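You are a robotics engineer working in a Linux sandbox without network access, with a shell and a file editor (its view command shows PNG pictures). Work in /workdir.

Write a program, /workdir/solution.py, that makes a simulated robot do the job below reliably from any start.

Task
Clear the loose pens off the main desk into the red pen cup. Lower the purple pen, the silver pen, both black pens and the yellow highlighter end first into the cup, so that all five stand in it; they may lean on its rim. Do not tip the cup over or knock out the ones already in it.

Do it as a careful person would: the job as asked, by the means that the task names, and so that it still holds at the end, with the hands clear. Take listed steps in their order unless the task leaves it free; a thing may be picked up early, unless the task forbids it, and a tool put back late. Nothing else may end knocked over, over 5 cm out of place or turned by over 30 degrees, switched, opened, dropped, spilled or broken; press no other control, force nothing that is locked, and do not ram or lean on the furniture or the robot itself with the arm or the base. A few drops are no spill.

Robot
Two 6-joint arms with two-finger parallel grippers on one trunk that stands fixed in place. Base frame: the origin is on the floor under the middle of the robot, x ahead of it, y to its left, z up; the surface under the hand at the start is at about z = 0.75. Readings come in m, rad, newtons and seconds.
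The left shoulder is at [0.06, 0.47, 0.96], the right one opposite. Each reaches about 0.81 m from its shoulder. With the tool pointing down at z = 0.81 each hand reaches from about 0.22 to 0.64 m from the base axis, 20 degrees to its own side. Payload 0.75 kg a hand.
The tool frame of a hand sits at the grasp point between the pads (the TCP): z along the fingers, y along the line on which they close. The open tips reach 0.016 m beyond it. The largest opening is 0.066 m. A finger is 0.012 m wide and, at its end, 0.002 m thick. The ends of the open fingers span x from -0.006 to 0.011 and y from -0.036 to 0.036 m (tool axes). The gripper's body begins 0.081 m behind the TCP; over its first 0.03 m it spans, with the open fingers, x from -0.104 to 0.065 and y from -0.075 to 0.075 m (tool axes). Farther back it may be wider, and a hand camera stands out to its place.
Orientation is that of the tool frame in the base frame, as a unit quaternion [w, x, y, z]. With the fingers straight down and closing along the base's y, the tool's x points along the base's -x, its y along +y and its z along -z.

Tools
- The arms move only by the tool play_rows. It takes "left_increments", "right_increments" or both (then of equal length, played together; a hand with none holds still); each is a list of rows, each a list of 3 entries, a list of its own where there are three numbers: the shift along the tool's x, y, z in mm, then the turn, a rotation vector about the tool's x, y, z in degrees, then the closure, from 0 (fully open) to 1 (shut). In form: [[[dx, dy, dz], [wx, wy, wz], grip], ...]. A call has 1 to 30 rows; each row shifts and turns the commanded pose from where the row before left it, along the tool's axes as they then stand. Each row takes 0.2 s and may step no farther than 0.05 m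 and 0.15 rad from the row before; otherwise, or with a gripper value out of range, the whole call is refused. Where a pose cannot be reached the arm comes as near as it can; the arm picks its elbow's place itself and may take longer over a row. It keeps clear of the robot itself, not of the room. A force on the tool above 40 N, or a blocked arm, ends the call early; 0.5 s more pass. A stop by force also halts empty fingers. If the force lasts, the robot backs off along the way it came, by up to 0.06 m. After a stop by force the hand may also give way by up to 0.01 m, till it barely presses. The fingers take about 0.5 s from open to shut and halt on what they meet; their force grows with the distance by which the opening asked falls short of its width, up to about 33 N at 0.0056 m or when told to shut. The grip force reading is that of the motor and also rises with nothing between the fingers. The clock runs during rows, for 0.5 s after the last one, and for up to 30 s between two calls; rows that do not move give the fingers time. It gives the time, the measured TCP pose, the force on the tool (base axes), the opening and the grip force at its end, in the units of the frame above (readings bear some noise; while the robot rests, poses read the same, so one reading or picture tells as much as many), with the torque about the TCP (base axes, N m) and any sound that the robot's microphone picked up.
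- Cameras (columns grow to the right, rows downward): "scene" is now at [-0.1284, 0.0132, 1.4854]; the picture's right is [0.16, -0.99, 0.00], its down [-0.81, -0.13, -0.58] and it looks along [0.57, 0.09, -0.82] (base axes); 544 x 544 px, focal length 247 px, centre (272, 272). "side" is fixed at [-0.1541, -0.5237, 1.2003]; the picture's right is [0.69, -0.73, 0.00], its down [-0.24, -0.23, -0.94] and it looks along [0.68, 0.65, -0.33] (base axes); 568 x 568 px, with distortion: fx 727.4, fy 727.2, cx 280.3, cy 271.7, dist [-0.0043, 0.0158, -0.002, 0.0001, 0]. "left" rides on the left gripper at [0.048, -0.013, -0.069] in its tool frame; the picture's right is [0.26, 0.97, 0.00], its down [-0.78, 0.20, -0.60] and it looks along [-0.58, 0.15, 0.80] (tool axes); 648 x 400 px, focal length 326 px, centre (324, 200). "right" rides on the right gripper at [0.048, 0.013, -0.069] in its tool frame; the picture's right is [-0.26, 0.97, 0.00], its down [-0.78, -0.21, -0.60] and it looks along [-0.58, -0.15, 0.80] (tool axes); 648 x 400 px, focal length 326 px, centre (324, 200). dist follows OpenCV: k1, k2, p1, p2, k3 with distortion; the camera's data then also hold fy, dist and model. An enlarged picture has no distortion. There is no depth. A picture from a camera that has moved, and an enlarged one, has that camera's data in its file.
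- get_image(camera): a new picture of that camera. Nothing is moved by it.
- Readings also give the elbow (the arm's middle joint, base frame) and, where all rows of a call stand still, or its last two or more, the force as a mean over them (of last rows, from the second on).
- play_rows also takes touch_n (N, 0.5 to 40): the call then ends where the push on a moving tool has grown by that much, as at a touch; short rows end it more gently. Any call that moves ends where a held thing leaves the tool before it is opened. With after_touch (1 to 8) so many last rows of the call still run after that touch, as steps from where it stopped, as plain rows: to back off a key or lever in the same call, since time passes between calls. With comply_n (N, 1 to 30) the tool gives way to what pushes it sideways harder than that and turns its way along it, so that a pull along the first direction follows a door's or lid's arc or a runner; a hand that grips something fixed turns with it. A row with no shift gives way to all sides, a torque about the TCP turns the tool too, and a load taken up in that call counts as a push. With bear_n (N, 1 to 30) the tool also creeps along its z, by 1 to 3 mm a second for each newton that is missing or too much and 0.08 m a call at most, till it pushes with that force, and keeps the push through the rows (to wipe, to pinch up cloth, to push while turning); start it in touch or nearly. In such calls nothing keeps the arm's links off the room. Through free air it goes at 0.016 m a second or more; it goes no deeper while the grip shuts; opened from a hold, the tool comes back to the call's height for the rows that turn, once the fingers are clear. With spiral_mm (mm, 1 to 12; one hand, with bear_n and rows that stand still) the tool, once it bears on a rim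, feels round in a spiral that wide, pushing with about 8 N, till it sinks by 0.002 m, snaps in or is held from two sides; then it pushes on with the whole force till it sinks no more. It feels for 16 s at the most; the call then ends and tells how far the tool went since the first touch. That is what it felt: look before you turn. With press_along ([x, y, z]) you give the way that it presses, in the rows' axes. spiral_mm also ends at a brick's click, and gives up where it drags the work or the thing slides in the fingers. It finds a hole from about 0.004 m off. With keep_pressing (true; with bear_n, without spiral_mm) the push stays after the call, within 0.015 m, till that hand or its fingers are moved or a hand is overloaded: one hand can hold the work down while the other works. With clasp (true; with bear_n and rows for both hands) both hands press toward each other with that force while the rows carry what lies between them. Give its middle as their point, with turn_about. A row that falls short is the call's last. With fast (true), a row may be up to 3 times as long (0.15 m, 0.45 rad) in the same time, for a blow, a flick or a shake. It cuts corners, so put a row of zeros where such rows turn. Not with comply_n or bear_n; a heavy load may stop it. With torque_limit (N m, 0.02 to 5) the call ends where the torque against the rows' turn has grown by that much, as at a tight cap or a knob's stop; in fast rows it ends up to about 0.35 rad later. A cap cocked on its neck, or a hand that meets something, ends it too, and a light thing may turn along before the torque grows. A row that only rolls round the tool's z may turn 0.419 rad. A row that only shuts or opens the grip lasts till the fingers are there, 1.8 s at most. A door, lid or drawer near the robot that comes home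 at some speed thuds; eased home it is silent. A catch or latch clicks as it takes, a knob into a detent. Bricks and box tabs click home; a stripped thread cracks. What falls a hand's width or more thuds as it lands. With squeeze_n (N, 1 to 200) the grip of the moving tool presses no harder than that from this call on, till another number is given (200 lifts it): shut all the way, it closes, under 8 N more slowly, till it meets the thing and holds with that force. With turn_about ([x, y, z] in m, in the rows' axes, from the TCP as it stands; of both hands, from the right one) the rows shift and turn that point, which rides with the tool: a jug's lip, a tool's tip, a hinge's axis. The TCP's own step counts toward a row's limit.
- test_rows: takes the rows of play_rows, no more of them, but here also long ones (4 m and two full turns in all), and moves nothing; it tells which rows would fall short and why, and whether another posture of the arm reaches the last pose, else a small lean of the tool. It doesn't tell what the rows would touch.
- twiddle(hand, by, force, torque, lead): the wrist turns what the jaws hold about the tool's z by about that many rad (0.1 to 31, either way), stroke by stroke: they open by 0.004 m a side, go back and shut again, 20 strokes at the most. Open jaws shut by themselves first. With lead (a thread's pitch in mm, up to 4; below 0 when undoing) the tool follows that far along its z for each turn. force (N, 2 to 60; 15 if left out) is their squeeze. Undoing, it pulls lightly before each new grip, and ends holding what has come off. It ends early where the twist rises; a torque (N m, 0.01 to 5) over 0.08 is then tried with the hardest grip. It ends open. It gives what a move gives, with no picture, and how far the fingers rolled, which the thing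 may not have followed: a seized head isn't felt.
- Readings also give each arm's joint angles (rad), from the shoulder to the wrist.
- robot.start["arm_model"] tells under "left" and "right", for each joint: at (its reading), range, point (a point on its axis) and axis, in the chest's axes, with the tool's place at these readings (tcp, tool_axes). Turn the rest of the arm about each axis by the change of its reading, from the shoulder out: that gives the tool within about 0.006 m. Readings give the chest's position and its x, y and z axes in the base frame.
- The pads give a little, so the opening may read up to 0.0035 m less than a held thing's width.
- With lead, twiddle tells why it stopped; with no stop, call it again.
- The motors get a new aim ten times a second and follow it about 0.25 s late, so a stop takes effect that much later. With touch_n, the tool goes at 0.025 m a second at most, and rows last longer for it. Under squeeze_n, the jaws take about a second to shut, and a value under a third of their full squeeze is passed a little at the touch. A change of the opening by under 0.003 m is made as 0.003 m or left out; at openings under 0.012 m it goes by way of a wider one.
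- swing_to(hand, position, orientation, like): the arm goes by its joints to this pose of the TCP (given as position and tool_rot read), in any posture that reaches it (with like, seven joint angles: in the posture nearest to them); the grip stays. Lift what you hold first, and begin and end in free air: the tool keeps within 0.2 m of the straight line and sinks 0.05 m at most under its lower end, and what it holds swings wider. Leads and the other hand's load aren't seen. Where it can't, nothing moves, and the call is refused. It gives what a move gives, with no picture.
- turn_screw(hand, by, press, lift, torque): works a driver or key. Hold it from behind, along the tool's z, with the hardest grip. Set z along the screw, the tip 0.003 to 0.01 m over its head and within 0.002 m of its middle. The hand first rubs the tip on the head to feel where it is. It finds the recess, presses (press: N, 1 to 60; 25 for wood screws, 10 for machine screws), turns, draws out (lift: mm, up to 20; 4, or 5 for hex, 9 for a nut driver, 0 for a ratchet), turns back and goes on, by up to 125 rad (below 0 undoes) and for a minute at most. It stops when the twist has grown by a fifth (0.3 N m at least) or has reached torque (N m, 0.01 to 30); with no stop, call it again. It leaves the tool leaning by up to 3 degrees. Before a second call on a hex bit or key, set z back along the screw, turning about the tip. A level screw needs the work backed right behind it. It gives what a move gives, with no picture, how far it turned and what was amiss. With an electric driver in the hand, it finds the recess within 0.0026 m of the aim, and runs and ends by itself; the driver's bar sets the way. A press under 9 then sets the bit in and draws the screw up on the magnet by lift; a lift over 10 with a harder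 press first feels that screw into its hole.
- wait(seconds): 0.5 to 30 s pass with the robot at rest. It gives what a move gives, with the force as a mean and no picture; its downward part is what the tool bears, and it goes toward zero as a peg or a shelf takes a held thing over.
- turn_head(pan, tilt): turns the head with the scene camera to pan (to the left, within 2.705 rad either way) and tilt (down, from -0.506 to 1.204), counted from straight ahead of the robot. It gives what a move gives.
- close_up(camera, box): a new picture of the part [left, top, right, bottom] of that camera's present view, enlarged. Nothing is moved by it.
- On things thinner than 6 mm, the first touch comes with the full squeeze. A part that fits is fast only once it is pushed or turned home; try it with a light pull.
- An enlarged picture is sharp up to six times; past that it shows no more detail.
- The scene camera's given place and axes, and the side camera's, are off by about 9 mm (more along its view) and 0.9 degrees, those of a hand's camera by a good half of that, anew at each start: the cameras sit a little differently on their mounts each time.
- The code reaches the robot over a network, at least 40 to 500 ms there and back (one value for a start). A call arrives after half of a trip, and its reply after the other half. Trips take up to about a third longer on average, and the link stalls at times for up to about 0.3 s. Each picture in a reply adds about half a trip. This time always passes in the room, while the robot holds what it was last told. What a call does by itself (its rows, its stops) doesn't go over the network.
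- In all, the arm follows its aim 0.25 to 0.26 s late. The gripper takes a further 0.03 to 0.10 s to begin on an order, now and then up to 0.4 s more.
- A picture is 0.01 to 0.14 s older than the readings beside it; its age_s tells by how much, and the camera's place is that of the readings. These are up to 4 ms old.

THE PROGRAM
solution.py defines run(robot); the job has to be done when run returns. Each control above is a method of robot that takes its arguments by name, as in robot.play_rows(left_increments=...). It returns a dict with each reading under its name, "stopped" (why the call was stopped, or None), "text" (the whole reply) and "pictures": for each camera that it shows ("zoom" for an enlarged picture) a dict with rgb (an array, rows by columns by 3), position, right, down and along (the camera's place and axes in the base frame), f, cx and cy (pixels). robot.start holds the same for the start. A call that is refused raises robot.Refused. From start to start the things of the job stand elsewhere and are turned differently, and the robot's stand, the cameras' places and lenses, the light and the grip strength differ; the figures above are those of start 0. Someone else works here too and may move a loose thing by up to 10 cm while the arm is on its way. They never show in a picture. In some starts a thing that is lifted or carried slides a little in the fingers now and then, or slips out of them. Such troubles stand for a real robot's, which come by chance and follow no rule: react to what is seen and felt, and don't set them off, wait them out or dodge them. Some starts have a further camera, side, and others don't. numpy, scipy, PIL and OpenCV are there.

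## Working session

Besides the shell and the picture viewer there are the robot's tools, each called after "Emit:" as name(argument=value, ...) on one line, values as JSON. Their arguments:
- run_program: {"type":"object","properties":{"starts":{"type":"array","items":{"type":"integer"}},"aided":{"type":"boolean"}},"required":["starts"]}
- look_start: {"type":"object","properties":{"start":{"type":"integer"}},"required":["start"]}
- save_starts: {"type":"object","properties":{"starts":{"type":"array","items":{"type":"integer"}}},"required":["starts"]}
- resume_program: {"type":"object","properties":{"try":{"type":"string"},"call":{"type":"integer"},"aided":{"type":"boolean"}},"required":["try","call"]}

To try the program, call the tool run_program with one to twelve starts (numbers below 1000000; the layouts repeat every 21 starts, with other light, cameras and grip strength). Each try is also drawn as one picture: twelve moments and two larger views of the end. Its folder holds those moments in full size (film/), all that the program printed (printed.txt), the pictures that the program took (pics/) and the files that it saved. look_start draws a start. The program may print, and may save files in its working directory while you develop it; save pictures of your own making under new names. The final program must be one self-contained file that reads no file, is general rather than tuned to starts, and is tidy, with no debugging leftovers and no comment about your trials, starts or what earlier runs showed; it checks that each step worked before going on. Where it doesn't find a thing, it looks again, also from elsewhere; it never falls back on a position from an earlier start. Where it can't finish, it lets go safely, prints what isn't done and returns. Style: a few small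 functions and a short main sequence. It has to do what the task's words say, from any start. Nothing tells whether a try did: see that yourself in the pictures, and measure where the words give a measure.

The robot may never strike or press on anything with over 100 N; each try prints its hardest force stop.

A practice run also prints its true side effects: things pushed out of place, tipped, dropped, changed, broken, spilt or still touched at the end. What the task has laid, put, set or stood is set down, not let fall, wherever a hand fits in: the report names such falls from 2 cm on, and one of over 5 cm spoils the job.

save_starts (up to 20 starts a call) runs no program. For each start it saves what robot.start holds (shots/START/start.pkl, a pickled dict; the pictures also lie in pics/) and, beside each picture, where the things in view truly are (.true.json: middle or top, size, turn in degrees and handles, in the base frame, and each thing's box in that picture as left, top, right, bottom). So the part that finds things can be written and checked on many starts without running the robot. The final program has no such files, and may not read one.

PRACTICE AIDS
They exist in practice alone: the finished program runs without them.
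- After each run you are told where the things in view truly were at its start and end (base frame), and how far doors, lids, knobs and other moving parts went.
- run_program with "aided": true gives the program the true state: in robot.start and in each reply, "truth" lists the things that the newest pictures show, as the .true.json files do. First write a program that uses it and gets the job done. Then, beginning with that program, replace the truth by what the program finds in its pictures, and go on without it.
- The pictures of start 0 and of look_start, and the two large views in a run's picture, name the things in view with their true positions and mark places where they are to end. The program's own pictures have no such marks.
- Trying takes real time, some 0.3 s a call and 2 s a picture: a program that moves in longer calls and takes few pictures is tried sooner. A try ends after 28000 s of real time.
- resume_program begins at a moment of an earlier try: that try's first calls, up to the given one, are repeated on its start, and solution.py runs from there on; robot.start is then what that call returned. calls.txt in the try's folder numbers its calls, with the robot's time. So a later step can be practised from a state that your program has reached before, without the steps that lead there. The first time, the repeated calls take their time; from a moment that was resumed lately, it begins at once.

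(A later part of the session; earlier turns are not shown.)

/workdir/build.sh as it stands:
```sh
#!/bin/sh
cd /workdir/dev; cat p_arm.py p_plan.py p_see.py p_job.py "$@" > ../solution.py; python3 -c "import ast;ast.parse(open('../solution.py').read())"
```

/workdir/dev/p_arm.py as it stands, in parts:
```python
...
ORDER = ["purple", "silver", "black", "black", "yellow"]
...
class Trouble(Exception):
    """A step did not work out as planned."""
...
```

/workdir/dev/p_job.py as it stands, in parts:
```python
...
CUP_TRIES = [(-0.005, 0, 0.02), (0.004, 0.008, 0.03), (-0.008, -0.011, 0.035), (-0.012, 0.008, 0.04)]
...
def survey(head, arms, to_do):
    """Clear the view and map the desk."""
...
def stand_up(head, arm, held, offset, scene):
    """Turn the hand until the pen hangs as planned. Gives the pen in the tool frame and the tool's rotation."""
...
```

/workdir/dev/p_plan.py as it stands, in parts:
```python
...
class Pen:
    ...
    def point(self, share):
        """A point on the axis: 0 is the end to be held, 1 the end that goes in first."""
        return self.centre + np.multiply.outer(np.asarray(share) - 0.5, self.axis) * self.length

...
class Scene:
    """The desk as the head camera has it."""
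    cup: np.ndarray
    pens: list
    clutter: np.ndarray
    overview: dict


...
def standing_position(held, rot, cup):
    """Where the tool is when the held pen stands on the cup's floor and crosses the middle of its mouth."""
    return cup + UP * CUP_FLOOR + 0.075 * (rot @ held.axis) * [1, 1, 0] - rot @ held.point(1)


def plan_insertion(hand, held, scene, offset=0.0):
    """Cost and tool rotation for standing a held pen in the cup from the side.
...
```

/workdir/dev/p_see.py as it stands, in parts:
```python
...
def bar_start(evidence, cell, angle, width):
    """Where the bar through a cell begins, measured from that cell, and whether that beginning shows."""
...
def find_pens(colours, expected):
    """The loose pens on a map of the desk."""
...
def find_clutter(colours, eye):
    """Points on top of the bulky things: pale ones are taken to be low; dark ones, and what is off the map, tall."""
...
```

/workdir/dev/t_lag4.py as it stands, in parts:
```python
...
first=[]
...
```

```bash
cd /workdir; cat dev/p_see.py
```

```text
# ---------------------------------------------------------------- seeing

CELL = 0.001
# Weights on log red, green and blue under which such a pen exceeds the desk by about 1, and a shadow does not.
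COLOUR_KEY = {"purple": (2.4, -5, 2.6), "silver": (-36, 60, -24),
              "black": (-0.4, -0.4, -0.4), "yellow": (0.3, 1.3, -1.6)}
RING = np.array([heading(angle) for angle in np.linspace(0, 2 * np.pi, 48, endpoint=False)])
MOUNT_SHIFTS = np.array([(x, y, 0) for x, y in product(np.arange(-0.01, 0.0101, 0.0005), repeat=2)])


def project(picture, points):
    rays = points - picture["position"]
    flat = np.stack([rays @ picture["right"], rays @ picture["down"]], axis=-1)
    return [picture["cx"], picture["cy"]] + picture["f"] * flat / np.maximum(rays @ picture["along"], 1e-3)[..., None]


def develop(picture):
    """Add the logarithm of the colours, in which light and exposure are mere offsets."""
    return {**picture, "log": np.log(cv2.GaussianBlur(picture["rgb"].astype(np.float32), (0, 0), 0.7) + 12)}


def sample(picture, pixels):
    """Log colours at a grid of pixel places; NaN where the picture does not show them."""
    return cv2.remap(picture["log"], (pixels - 0.5).astype(np.float32), None, cv2.INTER_LINEAR,
                     borderValue=(np.nan,) * 3)


class Head:
    """The head camera, turned to the desk, with enlarged views of any part of it."""

    def __init__(self, robot):
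        self.robot = robot
        robot.turn_head(pan=0, tilt=0.85)
        self.view = robot.get_image(camera="scene")["pictures"]["scene"]

    def look(self, centre, reach):
        half = self.view["f"] * reach / ((centre - self.view["position"]) @ self.view["along"])
        box = np.tile(project(self.view, centre).round(), 2) + round(half) * np.array([-1, -1, 1, 1])
        return develop(self.robot.close_up(camera="scene", box=box.astype(int).tolist())["pictures"]["zoom"])


def grid(centre, axis, side, reach):
    """Points of a plane: rows step along axis and columns along side, as far as reach says."""
    rows, columns = (np.arange(-round(r / CELL), round(r / CELL) + 1) * CELL for r in reach)
    return centre + rows[:, None, None] * axis + columns[:, None] * side


def finger_outline(arm, side):
    """The edge of one finger as its own camera sees it, in the base frame."""
    outline = np.array([(0.015, 0.018, -0.02), (0.008, 0.0015, 0.016), (-0.004, 0, 0.016), (-0.015, 0.003, -0.02)])
    return arm.pos + (outline + [0, arm.gap / 2, 0]) * [1, side, 1] @ arm.rot.T


def align_to_fingers(picture, arm):
    """Correct the place of a hand camera by where its fingers appear, and blank the fingers out."""
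    shifts = MOUNT_SHIFTS @ arm.rot.T
    for side, first in product((-1, 1), (0, 2)):
        edge = project(picture, np.linspace(*finger_outline(arm, side)[first:first + 2], 14) - shifts[:, None])
        outward = -2 * side * unit(edge[0, -1] - edge[0, 0])[::-1] * [1, -1]
        step = (sample(picture, edge + outward) - sample(picture, edge - outward)).mean(axis=2)
        arm.mount_votes = arm.mount_votes + np.nan_to_num(step).clip(-0.3, 0.6).mean(axis=1)
    picture = {**picture, "position": picture["position"] + shifts[np.argmax(arm.mount_votes)]}
    hidden = np.zeros(picture["log"].shape[:2], np.uint8)
    for side in (-1, 1):
        a, b, c, d = project(picture, finger_outline(arm, side))
        cv2.fillPoly(hidden, [np.int32([b + 6 * (a - b), b, c, c + 6 * (d - c)])], 1)
    picture["log"][cv2.dilate(hidden, np.ones((7, 7))) > 0] = np.nan
    return picture


def stand_out(values):
    """By how much each place exceeds its surroundings, from 0 to 1; NaN stays NaN."""
    levels = np.uint8(np.clip(128 + 20 * np.nan_to_num(values - np.nanmedian(values)), 0, 255))
    return np.clip((np.float32(levels) - cv2.medianBlur(levels, 35)) / 20, 0, 1) + 0 * values


def bar_kernel(length, width, angle):
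    """Weights that average over a bar at this angle to the columns, less the strips beside it."""
    steps = np.arange(-round(length / 2 / CELL) - 12, round(length / 2 / CELL) + 13) * CELL
    along = np.abs(steps[:, None] * np.cos(angle) + steps * np.sin(angle))
    across = np.abs(steps * np.cos(angle) - steps[:, None] * np.sin(angle))
    bar = np.clip((width / 2 - across) / CELL + 0.5, 0, 1) * (along < length / 2)
    flanks = np.clip((0.003 - np.abs(across - width / 2 - 0.006)) / CELL + 0.5, 0, 1) * (along < length / 2)
    return np.float32(bar / bar.sum() - flanks / flanks.sum())


def bar_scores(evidence, length, width, angles):
    """For each place, the score and the angle of the best bar centred there."""
    scores = np.array([cv2.filter2D(np.nan_to_num(evidence), -1, bar_kernel(length, width, angle),
                                    borderType=cv2.BORDER_CONSTANT) for angle in angles])
    return scores.max(axis=0), angles[scores.argmax(axis=0)]


def bar_start(evidence, cell, angle, width):
    """Where the bar through a cell begins, measured from that cell, and whether that beginning shows."""
    steps = np.arange(-100, 101)
    offsets = np.linspace(-1, 1, 13) * (width / 2 + 0.005) / CELL
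    rows = cell[0] + steps[:, None] * np.cos(angle) - offsets * np.sin(angle)
    columns = cell[1] + steps[:, None] * np.sin(angle) + offsets * np.cos(angle)
    strip = ndimage.map_coordinates(evidence, [rows, columns], order=1, cval=np.nan)
    profile = np.sort(strip[:, 3:10], axis=1)[:, 3:].mean(axis=1) - np.nan_to_num(np.fmin(strip[:, 0], strip[:, -1]))
    gains = np.cumsum(np.nan_to_num(profile - 0.4 * np.nanpercentile(profile, 80)))
    last = np.argmax(gains - np.minimum.accumulate(gains))
    first = last - np.argmin(gains[last::-1])
    return steps[first] * CELL, first > 3 and np.isfinite(profile[first - 3])


def colour_evidence(colours, kind):
    """How much each place looks like such a pen. Silver is a faint tint, which counts most beside a shadow."""
    key = colours @ np.float32(COLOUR_KEY[kind])
    if kind == "black":
        return ndimage.grey_closing(np.nan_to_num(stand_out(key)) ** 2, 5) + 0 * key
    if kind == "silver":
        shadow = ndimage.grey_dilation(np.nan_to_num(stand_out(colours @ np.float32(COLOUR_KEY["black"]))), 11)
        smooth = cv2.GaussianBlur(np.nan_to_num(key - np.nanmedian(key)), (0, 0), 1.5) + 0 * key
        return stand_out(smooth) * np.minimum(0.3 + 3 * shadow, 1)
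    return stand_out(key)


def edge_evidence(picture, pixels):
    """Where sharp upright edges lie close together, as along a shiny pen and unlike along its shadow."""
    smooth = cv2.GaussianBlur(picture["log"], (3, 9), 0)
    detail = cv2.GaussianBlur(np.abs(smooth - cv2.GaussianBlur(smooth, (7, 1), 0)), (5, 5), 0)
    detail = sample({"log": detail}, pixels).mean(axis=2)
    evidence = np.clip(np.nan_to_num(detail - 2 * np.nanmedian(detail)) / 0.012, 0, 1)
    return ndimage.grey_closing(evidence, (1, 7)) + 0 * detail


def best_bar(evidence, points, centre, reach, pen, swing):
    """Score, cell and angle of the bar that best fits part of a pen, the nearer to centre the better."""
    scores, angles = bar_scores(evidence, 0.6 * pen.length, pen.width, np.arange(-swing, swing + 0.01, 0.02))
    away = np.linalg.norm(points - centre, axis=2) / reach
    cell = np.unravel_index(np.argmax(scores * (1 - 0.3 * away ** 2).clip(0)), scores.shape)
    return scores[cell], cell, angles[cell]


def trace_lying(picture, pen, slack):
    """Find a lying pen near where it is expected, by the half that is to be held."""
    points = grid(pen.point(0.3), pen.axis, np.cross(UP, pen.axis), (0.075 + slack, 0.03 + slack))
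    pixels = project(picture, points)
    by_colour, by_edges = {"silver": (0, 1), "black": (1, 0.7)}.get(pen.kind, (1, 0))
    evidence = np.maximum(by_colour * colour_evidence(sample(picture, pixels), pen.kind),
                          by_edges * edge_evidence(picture, pixels))
    score, cell, angle = best_bar(evidence, points, pen.point(0.3), slack, pen, swing=0.24)
    axis = turn(UP * angle) @ pen.axis
    first, end_shows = bar_start(evidence, cell, angle, pen.width)
    first = first + 0.002 if end_shows else min(first, (pen.point(0) - points[cell]) @ axis)
    found = Pen(pen.kind, points[cell] + axis * (first + pen.length / 2), axis)
    if score < 0.25 or np.linalg.norm(found.point(0) - pen.point(0)) > slack + 0.015:
        raise Trouble("the pen is not where it was")
    return found


def trace_held(picture, before, pen, normal):
    """Find the hanging pen, as a bar in the plane of the finger pads that an earlier picture lacks."""
    side = np.cross(normal, pen.axis)
    points = grid(pen.point(0.7), -pen.axis, side, (0.125, 0.08))
    now = sample(picture, project(picture, points))
    change = now - sample(before, project(before, points))
    change = np.abs(change - np.nanmedian(change, axis=(0, 1))).max(axis=2)
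    scale = 8 if pen.kind == "silver" else 3
    contrast = np.max([stand_out(sign * scale * now[..., k]) for sign in (1, -1) for k in (0, 2)], axis=0)
    evidence = np.minimum(contrast, scale * change)
    score, cell, angle = best_bar(evidence, points, pen.point(0.7), 0.06, pen, swing=0.6)
    if score < 0.25:
        raise Trouble("the held pen is not in sight")
    axis = pen.axis * np.cos(angle) - side * np.sin(angle)
    known = (pen.point(1) - points[cell]) @ axis
    tip = points[cell] + axis * np.clip(-bar_start(evidence, cell, angle, pen.width)[0], known - 0.012, known + 0.045)
    ray = unit(tip - picture["position"])
    return Pen(pen.kind, tip + ray * ((pen.point(1) - tip) @ ray) - axis * pen.length / 2, axis)


def red_pixels(picture, radius):
    """The pixel places of the reddest spot of this radius, out to its glossy edges."""
    excess = picture["log"][..., :1] - picture["log"][..., 1:]
    core = ndimage.binary_opening(excess.min(axis=2) > 0.5, iterations=2)
    middle = np.unravel_index(cv2.GaussianBlur(np.float32(core), (0, 0), radius).argmax(), core.shape)
    core &= np.linalg.norm(np.indices(core.shape).T - middle, axis=2).T < 2.4 * radius
    away = ndimage.distance_transform_edt(~core) / radius
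    excess = excess - np.nanmedian(excess[(away > 0.3) & (away < 1)], axis=0)
    spot = ndimage.binary_opening((excess > [0.33, 0.25]).all(axis=2)) & (away < 0.3)
    if min(core.sum(), spot.sum()) < 0.4 * radius ** 2:
        raise Trouble("the cup is not in sight")
    return np.argwhere(spot)[:, ::-1]


def cylinder(radius, height):
    return np.vstack([RING * radius, RING * radius + UP * height])


def locate_cup(picture, guess, by_rim=False):
    """The middle of the cup's base, fitted to the lower half of its red outline or, from above, to its rim."""
    radius = picture["f"] * CUP_RADIUS / ((guess + UP * CUP_HEIGHT / 2 - picture["position"]) @ picture["along"])
    upward = unit(project(picture, guess + UP * CUP_HEIGHT) - project(picture, guess))
    directions = RING[RING[:, :2] @ (upward if by_rim else -upward) > -0.2, :2]
    extent = (red_pixels(picture, radius) @ directions.T).max(axis=0) + np.abs(directions).max(axis=1) / 2

    def misfit(place):
        return (project(picture, [*place, DESK] + cylinder(CUP_RADIUS, CUP_HEIGHT)) @ directions.T).max(axis=0) - extent

    rough = optimize.least_squares(misfit, guess[:2]).x
    fit = optimize.least_squares(misfit, rough, loss="soft_l1", f_scale=0.5, x_scale=0.01)
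    if np.median(np.abs(fit.fun)) > 0.12 * radius:
        raise Trouble("the red outline is not that of the upright cup")
    return np.array([*fit.x, DESK])


DESK_GRID = grid(WORK_AREA + 0.005 * UP, AHEAD, LEFT, (0.25, 0.43))


def desk_map(pictures, cup):
    """Log colours of the desk top as if from above; NaN where the cup and the pens in it may hide the desk."""
    merged = np.nan
    for picture in pictures:
        hidden = np.zeros(picture["log"].shape[:2], np.uint8)
        cv2.fillConvexPoly(hidden, cv2.convexHull(np.int32(project(picture, cup + cylinder(0.041, 0.14)))), 1)
        shown = {"log": np.where(hidden[..., None], np.nan, picture["log"])}
        merged = np.where(np.isnan(merged), sample(shown, project(picture, DESK_GRID)), merged)
    return merged


def find_leads(colours):
    """Where dark lines run out of sight or on for longer than a pen, as cables do."""
    dark = stand_out(colours @ np.float32(COLOUR_KEY["black"]))
    lines = ndimage.label(dark > 0.7)[0]
    spans = np.array([0] + [CELL * np.hypot(*lines[box].shape) for box in ndimage.find_objects(lines)])
    seeds = (spans[lines] > 0.19) | ndimage.binary_dilation(np.isnan(dark), iterations=3, border_value=1)
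    return ndimage.binary_dilation(np.isin(lines, lines[seeds & (lines > 0)]), iterations=4)


def cells_near(pen, margin):
    along, _, across = np.moveaxis(np.abs((DESK_GRID - pen.centre) @ frame(pen.axis, UP)), 2, 0)
    return (along < pen.length / 2 + 0.008) & (across < pen.width / 2 + margin)


def take_bars(layers, kind, expected, most):
    """Pens that fit one of these layers of evidence. Any more than expected have to show plainly."""
    pens = []
    while len(pens) < most:
        scores, angles = np.stack([bar_scores(layer, *PEN_SIZE[kind], np.radians(np.arange(0, 180, 4)))
                                   for layer in layers], axis=1)
        scores[:, np.abs(DESK_GRID[..., 0] - WORK_AREA[0]) > 0.2] = 0
        best = np.unravel_index(scores.argmax(), scores.shape)
        if scores[best] < (0.35 if len(pens) < expected else 0.5):
            break
        pens.append(Pen(kind, DESK_GRID[best[1:]], heading(angles[best])))
        layers = layers * ~cells_near(pens[-1], 0.006)
    return pens


def paleness(colours, silver, pen):
    """Above 0 for a silver pen, which is about as bright as the desk, and below 0 for a black one, glinting or not."""
    shade, cells = colours @ np.float32(COLOUR_KEY["black"]), cells_near(pen, 0.006)
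    shade = shade[cells] - np.nanmedian(shade[cells_near(pen, 0.025)])
    return np.nanmean(silver[cells] * (np.abs(shade) < 0.5) - shade ** 2) + 0.04


def find_pens(colours, expected):
    """The loose pens on a map of the desk."""
    pens, free = [], ~find_leads(colours)
    for kind in ("yellow", "purple"):
        for pen in take_bars([colour_evidence(colours, kind)], kind, expected.count(kind), 1):
            pens.append(pen)
            free &= ~cells_near(pen, 0.006)
    silver, black = (np.nan_to_num(colour_evidence(colours, kind)) * free for kind in ("silver", "black"))
    plain = take_bars([silver, black], "black", expected.count("black") + expected.count("silver"), 3)
    plain.sort(key=lambda pen: paleness(colours, silver, pen))
    if len(plain) == 3 or (plain and paleness(colours, silver, plain[-1]) > 0):
        plain[-1].kind = "silver"
    return pens + plain


def bulky_points(mask):
    parts = ndimage.label(ndimage.binary_opening(mask, np.ones((25, 25))))[0]
    large = (parts > 0) & (np.bincount(parts.ravel())[parts] * CELL ** 2 > 0.006)
    return DESK_GRID[::8, ::8][large[::8, ::8]]


def find_clutter(colours, eye):
    """Points on top of the bulky things: pale ones are taken to be low; dark ones, and what is off the map, tall."""
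    tint, shade = (colours @ np.float32(COLOUR_KEY[key]) for key in ("silver", "black"))
    tint = cv2.blur(np.nan_to_num(tint - np.nanmedian(tint)), (9, 9)).clip(0)
    pale = bulky_points(cv2.morphologyEx(tint, cv2.MORPH_TOPHAT, np.ones((201, 1))) > 0.68)
    tall = np.vstack([bulky_points(shade - np.nanmedian(shade) > 0.65), DESK_GRID[::8, 0], DESK_GRID[::8, -1]])
    tall = tall[tall[:, 0] > WORK_AREA[0]]
    return np.vstack([pale + 0.04 * UP, tall + 0.07 * UP, tall + 0.07 * (eye - tall) / (eye[2] - DESK)])
```

```bash
cd /workdir; cat dev/p_job.py; cat dev/logger.py
```

```text
# ---------------------------------------------------------------- the job

# Heights at which a descending hand stops to feel whether it has met something.
DESK_STEPS = [0.024, 0.013, 0.009, 0.005, 0.001, -0.003, -0.007, -0.011]
CUP_STEPS = [STANDBY, 0.138, 0.125, 0.112, 0.1, 0.088, 0.076, 0.064, 0.054, 0.044, 0.036, 0.028, 0.02, 0.012, 0.006,
             0, -0.006, -0.012, -0.018, -0.024]
# Where in the cup's mouth a pen is tried, and how far above the floor it may be let go if it sinks no deeper.
CUP_TRIES = [(-0.005, 0, 0.02), (0.004, 0.008, 0.03), (-0.008, -0.011, 0.035), (-0.012, 0.008, 0.04)]
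TRIES_IN_A_ROW, MOST_ROUNDS = 6, 30


def sight_cup(head, cup):
    """A picture of the cup and the space above it, and where the cup stands in that picture."""
    picture = head.look(cup + 0.12 * UP, 0.2)
    return picture, locate_cup(picture, cup)


def find_cup(head):
    """Look for the cup in the middle of the desk, then farther to each side."""
    for centre in WORK_AREA + 0.25 * np.array([0 * UP, LEFT, -LEFT, AHEAD]):
        with suppress(Trouble):
            return sight_cup(head, locate_cup(head.look(centre, 0.3), centre))
    raise Trouble("the cup is not in sight")


def park(arm, x=0.38):
    pos, rot = lookout_pose(arm.hand, x)
    if arm.closure:
        arm.grip(MAX_OPENING)
    if np.linalg.norm(arm.pos - pos) > 0.03:
        arm.swing(pos, rot)


def survey(head, arms, to_do):
    """Clear the view and map the desk."""
    for arm in arms.values():
        park(arm)
    overview, cup = find_cup(head)
    colours = desk_map([head.look(WORK_AREA + LEFT * y, 0.25) for y in (0.2, -0.2)], cup)
    return Scene(cup, find_pens(colours, to_do), find_clutter(colours, overview["position"]), overview)


def search(arms, scene, kind):
    """Look with the hands' cameras for a pen that the head does not see."""
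    for x, arm in product((0.38, 0.56), arms.values()):
        park(arm, x)
        picture = align_to_fingers(arm.look(), arm)
        park(arm)
        with suppress(Trouble):
            picture["position"] = picture["position"] + scene.cup - locate_cup(picture, scene.cup, by_rim=True)
        pens = [pen for pen in find_pens(desk_map([picture], scene.cup), [kind]) if pen.kind == kind]
        if pens:
            return pens
    raise Trouble("it is not in sight")


def rehearse(head, arm, held, scene):
    """Take the empty hand to where it will lower the pen. Gives how much farther on it has the cup than the head."""
    rot, offset = plan_insertion(arm.hand, held, scene)[1], np.zeros(3)
    for _ in range(3):
        arm.swing(standing_position(held, rot, scene.cup + offset) + 0.11 * UP - 0.025 * rot[:, 2], rot)
        last, offset = offset, locate_cup(align_to_fingers(arm.look(), arm), scene.cup, by_rim=True) - scene.cup
        if np.linalg.norm(sight_cup(head, scene.cup)[1] - scene.cup) > 0.008 or np.linalg.norm(offset) > 0.06:
            raise Trouble("the cup is not where it was")
        if np.linalg.norm(offset - last) < 0.015:
            return offset
    raise Trouble("the hand does not see the cup steadily")


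def close_in(arm, grasp, back, slack, trust=1.0):
    """Hover before the pen and correct the grasp by the hand's camera, until the pen is where it is thought."""
    for _ in range(3):
        arm.move(*grasp.pose(back))
        pen = trace_lying(align_to_fingers(arm.look(), arm), grasp.pen, slack)
        shift = pen.point(0) - grasp.pen.point(0)
        grasp = replace(grasp, pen=pen.moved((trust - 1) * shift))
        if abs(shift @ pen.axis) < slack and abs(np.cross(shift, pen.axis)[2]) < 0.6 * slack:
            return grasp
    raise Trouble("the pen does not stay in its place")


def pinch(arm, width):
    """Nearly close the fingers, seat them on the desk so that they reach well down the pen's sides, and squeeze."""
    arm.grip(width + 0.005)
    arm.move(arm.pos - 0.003 * UP)
    arm.grip(0)
    if not -0.002 < arm.gap - width < 0.004:
        arm.grip(width + FINGER_ROOM)
        raise Trouble("the fingers did not close on the pen")


def pick(arm, grasp):
    """Close in on the pen by sight, feel for the desk and grip. Gives the grasp as it was made."""
    arm.swing(*grasp.overhead(HOVER))
    grasp = close_in(arm, grasp, HOVER, 0.035, trust=0.6)
    arm.grip(grasp.pen.width + FINGER_ROOM)
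    grasp = close_in(arm, grasp, 0.06, 0.018)
    for _ in range(3):
        grasp = close_in(arm, grasp, 0.028, 0.01)
        height = max(arm.descend(*grasp.pose(), DESK_STEPS), DESK + 0.002 - grasp.pen.centre[2])
        grasp = replace(grasp, pen=trace_lying(align_to_fingers(arm.look(), arm), grasp.pen.moved(UP * height), 0.014))
        along, _, across = np.abs((grasp.pose()[0] - arm.pos) @ frame(grasp.pen.axis, UP))
        if along < 0.009 and across < 0.006:
            pinch(arm, grasp.pen.width)
            return grasp
    raise Trouble("the fingers did not come down astride the pen")


def sight_held(head, arm, held, rot, offset, scene):
    """Hold the pen upright beside the cup. Gives it in the tool frame as the head sees it, and updates the cup."""
    arm.rise(held.point(1))
    beside = scene.cup + offset + [0.03, 0.06 * SIDE[arm.hand], STANDBY]
    arm.swing(standing_position(held, rot, beside), rot, held.point(1))
    if arm.gap < held.width - 0.005:
        raise Trouble("the pen slipped out")
    picture, scene.cup = sight_cup(head, scene.cup)
    pos = arm.pos - offset
    return trace_held(picture, scene.overview, held.moved(pos, arm.rot), arm.rot[:, 1]).seen_from(pos, arm.rot)


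def stand_up(head, arm, held, offset, scene):
    """Turn the hand until the pen hangs as planned. Gives the pen in the tool frame and the tool's rotation."""
    for tolerance in np.radians([4, 6, 8, 8]):
        cost, rot = plan_insertion(arm.hand, held, scene, offset)
        if cost > 15:
            break
        last, held = held, sight_held(head, arm, held, rot, offset, scene)
        if held.axis @ last.axis > np.cos(tolerance):
            return held, rot
    raise Trouble("the pen cannot be stood up as it is held")


def insert(head, arm, held, offset, scene):
    """Lower the pen along its length until it stands in the cup; where something is in the way, try beside that."""
    for x, y, allowed in CUP_TRIES:
        held, rot = stand_up(head, arm, held, offset, scene)
        pos, axis = standing_position(held, rot, scene.cup + offset + [x, y, 0]), rot @ held.axis
        height = arm.descend(pos, rot, CUP_STEPS, axis / axis[2])
        if height < allowed and np.linalg.norm(sight_cup(head, scene.cup)[1] - scene.cup) < 0.02:
            arm.grip(held.width + 0.01)
            arm.move(arm.pos - 0.05 * arm.rot[:, 2], step=0.01)
            return
        arm.move(pos + STANDBY * axis / axis[2], rot)
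    raise Trouble("the pen does not go down into the cup")


def let_go(arm, grasp):
    """End with the hand open and clear of the desk. A pen that is still held is laid back where it came from."""
    for _ in range(4):
        with suppress(Trouble):
            if arm.closure == 1 and arm.gap > 0.003:
                arm.rise(grasp.held().point(1))
                arm.swing(*grasp.overhead(), grasp.held().point(1))
                arm.descend(*grasp.pose(), [0.05, *DESK_STEPS])
            break
    if arm.closure == 1:
        arm.grip(grasp.pen.width + FINGER_ROOM)
    arm.rise()


def stow(head, arm, plan, scene):
    """Take one pen from the desk to the cup."""
    offset = rehearse(head, arm, plan.held(), scene)
    grasp = replace(plan, pen=plan.pen.moved(offset))
    try:
        grasp = pick(arm, grasp)
        held = grasp.pen.seen_from(arm.pos, arm.rot)
        arm.move(arm.pos + plan_lift(arm, plan, scene))
        insert(head, arm, held, offset, scene)
    finally:
        let_go(arm, grasp)


def run(robot):
    head, arms = Head(robot), {hand: Arm(robot, hand) for hand in SIDE}
    to_do, tried, setbacks = list(ORDER), [], 0
    for _ in range(MOST_ROUNDS):
        try:
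            scene = survey(head, arms, to_do)
            strays = Counter(pen.kind for pen in scene.pens) - Counter(to_do)
            to_do = [*strays.elements(), *to_do]
            if not to_do:
                break
            if to_do[0] not in [pen.kind for pen in scene.pens]:
                scene.pens += search(arms, scene, to_do[0])
            tried.append(plan_grasp(to_do[0], scene, tried))
            stow(head, arms[tried[-1].hand], tried[-1], scene)
            to_do, setbacks = to_do[1:], 0
        except (Trouble, robot.Refused) as trouble:
            print(f"{to_do[0] if to_do else 'last look'}: {trouble}")
            setbacks += 1
            if setbacks % TRIES_IN_A_ROW == 0:
                if setbacks >= TRIES_IN_A_ROW * len(to_do):
                    break
                to_do = to_do[1:] + to_do[:1]
    print(f"Not lowered into the cup: {', '.join(to_do)}" if to_do else "All five pens stand in the cup.")
import sys as _sys, pickle as _pickle, traceback as _tb
np.set_printoptions(precision=3,suppress=True,linewidth=220)
_DBG=open('dbg.txt','w')
def dbg(*a): print(*a,file=_DBG,flush=True)
class Logged:
    def __init__(s,robot):
        s._r=robot; s.start=robot.start; s.Refused=robot.Refused; s.log=[]; s.truth=[]; s.npic=0; s.events=[]; s.score=0
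        s._add('start',{},robot.start,'')
    def _add(s,name,kw,r,tag):
        q={k:v for k,v in r.items() if k not in('pictures','text')}
        if 'sound' in r.get('text','').lower() or 'thud' in r.get('text','').lower(): dbg('   sound:',[l for l in r['text'].split('\n') if 'sound' in l.lower() or 'thud' in l.lower()])
        q['pictures']={c:{k:v for k,v in p.items() if k!='rgb'} for c,p in r.get('pictures',{}).items()}
        s.log.append((name,kw,q,{'tag':tag}))
    def __getattr__(s,name):
        if name.startswith('_') or name=='kinds': raise AttributeError(name)
        f=getattr(s._r,name)
        def g(**kw):
            r=f(**kw); fr=_sys._getframe(1)
            while fr.f_code.co_name in('look','sight_cup','w','<listcomp>','<dictcomp>','<genexpr>','_play','_follow'): fr=fr.f_back
            s._add(name,kw,r,fr.f_code.co_name)
            if r.get('pictures'):
                s.npic+=1
                if 'truth' in r: s.truth=r['truth']
            return r
        return g
def _slim(x):
    if isinstance(x,Arm): return dict(hand=x.hand,pos=x.pos,rot=x.rot,gap=x.gap,joints=x.joints)
    if isinstance(x,Pen): return dict(kind=x.kind,centre=x.centre,axis=x.axis)
    if isinstance(x,Grasp): return dict(hand=x.hand,pen=_slim(x.pen),stub=x.stub,tilt=x.tilt,roll=x.roll)
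    if isinstance(x,Scene): return dict(cup=x.cup.copy(),pens=_slim(x.pens))
    if isinstance(x,(list,tuple)): return [_slim(v) for v in x]
    if isinstance(x,(float,int,str,bool,np.generic)) or (isinstance(x,np.ndarray) and x.size<50): return x
    return None
_R=[None]
def _watch(name):
    if name not in globals(): return
    f=globals()[name]
    def w(*a,**k):
        R=_R[0]; args=_slim(a); n0=len(R.log)
        try: r=f(*a,**k)
        except Trouble as e:
            R.events.append((name,n0,len(R.log),args,str(e),None)); dbg(f'  !{name} call {len(R.log)-1} pic {R.npic-1}: {str(e)[:110]}'); raise
        R.events.append((name,n0,len(R.log),args,None,_slim(r))); _show(name,R,a,r); return r
    globals()[name]=w
def _tp(R): return [t for t in R.truth if t['name'] in('pen','highlighter')]
def _tc(R): return next((t for t in R.truth if t['name']=='pen cup'),None)
def _mm(v): return (np.asarray(v)*1e3).round().astype(int).tolist()
def _incup(R):
    c=_tc(R); return [(_mm((np.array(t['centre'])-c['centre'])[:2]),_mm(t['foot_top_z'][0]-0.753)) for t in _tp(R) if t['centre'][2]>0.775] if c else ''
def _show(name,R,a,r):
    if name=='plan_grasp': dbg(f'PLAN {r.pen.kind} {r.hand} stub {r.stub*1e3:.0f} tilt {np.degrees(r.tilt):.0f} roll {np.degrees(r.roll):.0f} at {r.pen.point(0)[:2]} az {np.degrees(bearing(r.pen.axis)):.0f} cost {grasp_cost(r,a[1]):.1f} call {len(R.log)}')
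    if name=='best_bar': R.score=r[0]
    if name=='trace_lying': _DBG.write(f' |p{R.npic-1} {R.score:.2f}{_mm((r.point(0)-a[1].point(0))@frame(a[1].axis,np.cross(UP,a[1].axis)))[:2]} {np.degrees(np.cross(a[1].axis,r.axis)[2]):.0f}d')
    if name=='plan_lift': _DBG.write(f'   lift {_mm(r[:2])}')
    if name=='rehearse': dbg(f'   offset {_mm(r)} p{R.npic-2}')
    if name=='descend':
        f=[l[2] for l in R.log if 'left_position' in l[2]][-1][a[0].hand+'_ft_force']; _DBG.write(f' |down {r*1e3:.0f} {_mm(a[0].pos-a[1])} F{f[2]:.0f}')
    if name=='pinch':
        L=[l[2] for l in R.log if 'left_position' in l[2]][-4:]; h=a[0].hand; dbg(f' |seat {[round((l[h+"_position"][2]-L[0][h+"_position"][2])*1e3,1) for l in L[1:]]} F{L[2][h+"_ft_force"][2]:.0f} gap {a[0].gap}')
    if name=='sight_held':
        arm=a[1]; p=r.moved(arm.pos-a[4],arm.rot); e=a[2].moved(arm.pos-a[4],arm.rot); c=_tc(R); s=''; cup=a[5].cup
        if c and _tp(R):
            t=max(_tp(R),key=lambda t:t['centre'][2]); s=f'err {_mm(p.centre-cup-(np.array(t["centre"])-[*c["centre"][:2],DESK]))}'
        dbg(f'   p{R.npic-1} held {R.score:.2f} d {_mm(p.point(1)-e.point(1))} tip {_mm(p.point(1)-cup)} axis {p.axis.round(2)} {s}')
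    if name=='insert': dbg(' |released',_incup(R))
    if name=='search': dbg('SEARCH',r)
    if name=='survey':
        sc=r; c=_tc(R); dbg(f'{name.upper()} t {[l[2]["t"] for l in R.log if "t" in l[2]][-1]:.0f} cup {_mm(sc.cup[:2])}',''.join(p.kind[0] for p in sc.pens),*(['true',_mm(c['centre'][:2]),_incup(R)] if c else []))
for _n in('plan_grasp','best_bar','trace_lying','rehearse','plan_lift','pick','pinch','sight_held','insert','survey','put_back','search','stow','let_go'): _watch(_n)
descend=Arm.descend; _watch('descend'); Arm.descend=descend
_run=run
def run(robot):
    r=_R[0]=Logged(robot)
    try: _run(r)
    except Exception: dbg(_tb.format_exc()); raise
    finally:
        _pickle.dump(r.log,open('log.pkl','wb')); _pickle.dump(r.events,open('events.pkl','wb'))
```

```bash
cd /workdir && cp -r dev/p_arm.py dev/p_plan.py dev/p_see.py dev/p_job.py /tmp/ && python3 - <<'EOF'
import re
def sub(path, old, new):
    s=open(path).read(); assert s.count(old)==1,(path,old,s.count(old)); open(path,'w').write(s.replace(old,new))
sub('dev/p_see.py','''    if score < 0.25 or np.linalg.norm(found.point(0) - pen.point(0)) > slack + 0.015:''','''    if score < 0.3 or np.linalg.norm(found.point(0) - pen.point(0)) > slack + 0.015:''')
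sub('dev/p_see.py','''    known = (pen.point(1) - points[cell]) @ axis
    tip = points[cell] + axis * np.clip(-bar_start(evidence, cell, angle, pen.width)[0], known - 0.012, known + 0.045)
''','''    known, seen = (pen.point(1) - points[cell]) @ axis, -bar_start(evidence, cell, angle, pen.width)[0]
    if seen < known - 0.05:
        raise Trouble("the pen is held too far down")
    tip = points[cell] + axis * np.clip(seen, known - 0.012, known + 0.045)
''')
s=open('dev/p_see.py').read().rstrip('\n')+'\n\n\n'; open('dev/p_see.py','w').write(s)
sub('dev/p_plan.py','''    """The desk as the head camera has it."""
    cup: np.ndarray
''','''    """The desk as the head camera has it. Home is where the cup stood at first."""
    cup: np.ndarray
    home: np.ndarray
''')
sub('dev/p_job.py','''def survey(head, arms, to_do):''','''def survey(head, arms, to_do, last):''')
sub('dev/p_job.py','''    return Scene(cup, find_pens(colours, to_do), find_clutter(colours, overview["position"]), overview)''',
'''    return Scene(cup, last.home if last else cup, find_pens(colours, to_do),
                 find_clutter(colours, overview["position"]), overview)''')
sub('dev/p_job.py','''    to_do, tried, setbacks = list(ORDER), [], 0''','''    to_do, tried, setbacks, scene = list(ORDER), [], 0, None''')
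sub('dev/p_job.py','''survey(head, arms, to_do)
            strays''','''survey(head, arms, to_do, scene)
            strays''')
sub('dev/p_job.py','''    """Lower the pen along its length until it stands in the cup; where something is in the way, try beside that."""
    for x, y, allowed in CUP_TRIES:
        held, rot = stand_up(head, arm, held, offset, scene)
        pos, axis = standing_position(held, rot, scene.cup + offset + [x, y, 0]), rot @ held.axis
''','''    """Lower the pen along its length until it stands in the cup; where something is in the way, try beside that.

    Pens that wedge slide the cup a little, so the aim lies toward the cup's home and such slides do not add up.
    """
    for x, y, allowed in CUP_TRIES:
        aim = [x, y, 0] + 0.6 * (scene.home - scene.cup)
        aim *= min(1, 0.016 / np.linalg.norm(aim))
        held, rot = stand_up(head, arm, held, offset, aim, scene)
        pos, axis = standing_position(held, rot, scene.cup + offset + aim), rot @ held.axis
''')
sub('dev/p_job.py','''def stand_up(head, arm, held, offset, scene):''','''def stand_up(head, arm, held, offset, aim, scene):''')
sub('dev/p_job.py','''plan_insertion(arm.hand, held, scene, offset)
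''','''plan_insertion(arm.hand, held, scene, offset + aim)
''')
EOF
sed -n 1,60p dev/t_lag4.py; sed -n 1,40p dev/t_ends.py; cat dev/sum.py
```

```text
from rp import *
first=[]
for run in sorted(glob.glob(sys.argv[1])):
    log=load(run,False); E=events(run)
    for k,(name,a,b,args,err,r) in enumerate(E):
        if name=='descend' and args[3][0]>0.1 and r is not None:
            h=args[0]['hand']; H=args[3]; L=[log[i][2] for i in range(a,b)]
            lag=[round((l[h+'_position'][2]-args[1][2]-z)*1e3) for l,z in zip(L[:-1],H)]; F=[round(l[h+'_ft_force'][2]) for l in L[:-1]]
            first.append(lag[1])
            if r>0.07:
                T=next(log[i][2]['truth'] for i in range(a,0,-1) if log[i][2].get('pictures')); c=[np.array(t['centre']) for t in T if t['name']=='pen cup'][0]
                print(run[-3:],a,h,round(r*1e3),'lag',lag,'F',F,'e',L[0][h+'_joint angles'][3],[(((np.array(t['centre'])-c)[:2]*1e3).round().tolist()) for t in T if t['name']=='pen' and 0.8<t['centre'][2]<0.84])
print(np.percentile(first,[0,10,50,90,97,100]))
from rp import *
cv2.setNumThreads(1)
G=trace_lying.__globals__; _bs=bar_start; keep={}
def bs(evidence,cell,angle,width):
    steps=np.arange(-100,101); offsets=np.linspace(-1,1,13)*(width/2+0.005)/CELL
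    rows=cell[0]+steps[:,None]*np.cos(angle)-offsets*np.sin(angle); columns=cell[1]+steps[:,None]*np.sin(angle)+offsets*np.cos(angle)
    strip=ndimage.map_coordinates(evidence,[rows,columns],order=1,cval=np.nan)
    profile=np.sort(strip[:,3:10],axis=1)[:,3:].mean(axis=1)-np.nan_to_num(np.fmin(strip[:,0],strip[:,-1]))
    gains=np.cumsum(np.nan_to_num(profile-0.4*np.nanpercentile(profile,80))); last=np.argmax(gains-np.minimum.accumulate(gains)); first=last-np.argmin(gains[last::-1])
    keep.update(first=steps[first],last=steps[last],lshow=bool(last<197 and np.isfinite(profile[last+3])),cell=cell,angle=angle); r=_bs(evidence,cell,angle,width); keep['fshow']=bool(r[1]); return r
G['bar_start']=bs
_bb=best_bar
def bb(evidence,points,*a,**k):
    r=_bb(evidence,points,*a,**k); keep['score']=float(r[0]); keep['p']=points[r[1]]; return r
G['best_bar']=bb
L=[];H=[]
for run in sorted(glob.glob('../runs/01[6-9]_*'))[int(sys.argv[1])::2]:
    for k,tag,p,arm,ev in hand_views(run):
        if ev:
            args,err,r=ev; pen=P(args[1])
            try: f=trace_lying(p,pen,args[2])
            except Trouble: continue
            far=keep['last']-(f.point(0)-keep['p'])@f.axis*1e3
            L.append((run[-3:],k,pen.kind[0],args[2],round(keep['score'],2),keep['fshow'],keep['lshow'],round(far)))
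    log=load(run,False); E=events(run)
    for j,(name,a,b,args,err,r) in enumerate(E):
        if name=='sight_held' and not err:
            sv=[e for e in E[:j] if e[0]=='survey' and e[5]][-1]; before=pic(log[sv[2]-3][2]['pictures']['zoom']); now=pic(log[b-1][2]['pictures']['zoom'])
            h=args[1]['hand']; l=log[b-2][2]; w,x,y,z=l[h+'_tool_rot']; rot=Rotation.from_quat([x,y,z,w]).as_matrix(); pos=np.array(l[h+'_position'])-args[4]
            pen=P(args[2]).moved(pos,rot); f=trace_held(now,before,pen,rot[:,1])
            H.append((run[-3:],b,pen.kind[0],round(keep['score'],2),round(-keep['first']-(pen.point(1)-keep['p'])@f.axis*1e3)))
pickle.dump((L,H),open(f'/tmp/ends{sys.argv[1]}.pkl','wb'))
import sys,re
for r in sys.argv[1:]:
    t=open(r+'/dbg.txt').read()
    print(r[-12:],'seat',' '.join(f'{a}/{b}/{g[3:]}' for a,b,g in re.findall(r'seat \[[^,]*, ([^,]*), [^\]]*\] F(\S+) gap (\S+)',t)),'| dz',' '.join(re.findall(r'held \S+ d \[\S+ \S+ (\S+)\]',t)),'| in',' '.join(re.findall(r'down (\S+) \[[^\]]*\] F\S+ +(?:\|rel|p\d+ held)',t)),'| drop',' '.join(str(max(map(int,re.findall(r'\], (-?\d+)\)',l) or [0]))) for l in re.findall(r'released (.*)',t)),'| cup',re.findall(r'SURVEY t \d+ cup (\[[^\]]*\])',t)[::max(1,t.count('SURVEY')-1)])
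    for l in re.findall(r'!(?:stow|survey|search|plan_grasp)[^\n]*',t): print('     ',l[:130])
```

```bash
cd /workdir/dev && python3 t_lag4.py '../runs/01[89]_*' 2>&1 | cut -c1-230
```

```text
168 286 left 95 lag [0, -1, 7] F [4, 6, 8] e 1.019 [[-23.0, 0.0], [14.0, -4.0], [-6.0, 9.0], [-15.0, 5.0]]
171 285 right 93 lag [0, 0, 5] F [1, 2, 4] e 0.815 [[21.0, 3.0], [10.0, -6.0], [-10.0, 16.0], [-7.0, 6.0]]
180 234 right 76 lag [11, -6, -5, 0] F [5, 3, 5, 7] e 0.995 [[-4.0, -13.0], [0.0, 17.0], [0.0, -1.0]]
180 299 right 143 lag [19, 43] F [14, 20] e 0.929 [[-4.0, -13.0], [-7.0, 13.0], [1.0, 6.0], [11.0, 8.0]]
185 226 right 126 lag [15, 26] F [6, 19] e 0.974 [[26.0, 7.0], [17.0, 13.0], [13.0, 4.0]]
196 125 left 131 lag [-1, 1, 6] F [-6, -1, 6] e 1.101 [[10.0, 7.0]]
196 133 left 88 lag [-2, -2, -4, -6, -2, 0] F [-6, 3, 4, 5, 4, 6] e 1.091 [[10.0, 7.0]]
197 261 right 116 lag [1, -1, -1, 4] F [-4, 0, -2, 1] e 0.887 [[14.0, -1.0], [7.0, -21.0], [4.0, -12.0], [-7.0, 9.0]]
201 119 left 144 lag [-2, 7, 19] F [-3, 12, 15] e 0.997 [[3.0, -1.0]]
201 185 right 139 lag [4, 2, 14] F [1, 7, 8] e 0.96 [[3.0, -1.0], [16.0, 6.0]]
201 193 right 140 lag [2, 3, 15] F [0, 6, 9] e 0.853 [[3.0, -1.0], [15.0, 7.0]]
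207 151 right 92 lag [2, 3, -1, -3, -3, 4] F [-7, 3, 4, 6, 5, 4] e 0.944 [[11.0, -3.0], [4.0, -18.0]]
207 217 right 78 lag [0, -1, -7, -5, -4, 0, 2] F [-4, 1, 0, 4, 3, 5, 6] e 0.956 [[8.0, -10.0], [3.0, -18.0], [-1.0, 24.0]]
207 229 right 104 lag [-1, -2, -3, 2, 4] F [-1, 0, 1, 4, 6] e 0.915 [[8.0, -10.0], [3.0, -18.0], [-1.0, 24.0]]
208 226 right 129 lag [0, -1, 4] F [0, 5, 6] e 0.822 [[20.0, -8.0], [11.0, 3.0], [-14.0, 1.0]]
[-6.  -2.   0.   3.3  7.  43. ]
```

```bash
cd /workdir && ./build.sh && awk 'length>120' solution.py | wc -l && python3 -m pyflakes solution.py 2>&1 | head; wc -l solution.py; ./build.sh logger.py
```

```text
0
python3.13: No module named pyflakes
885 solution.py
```

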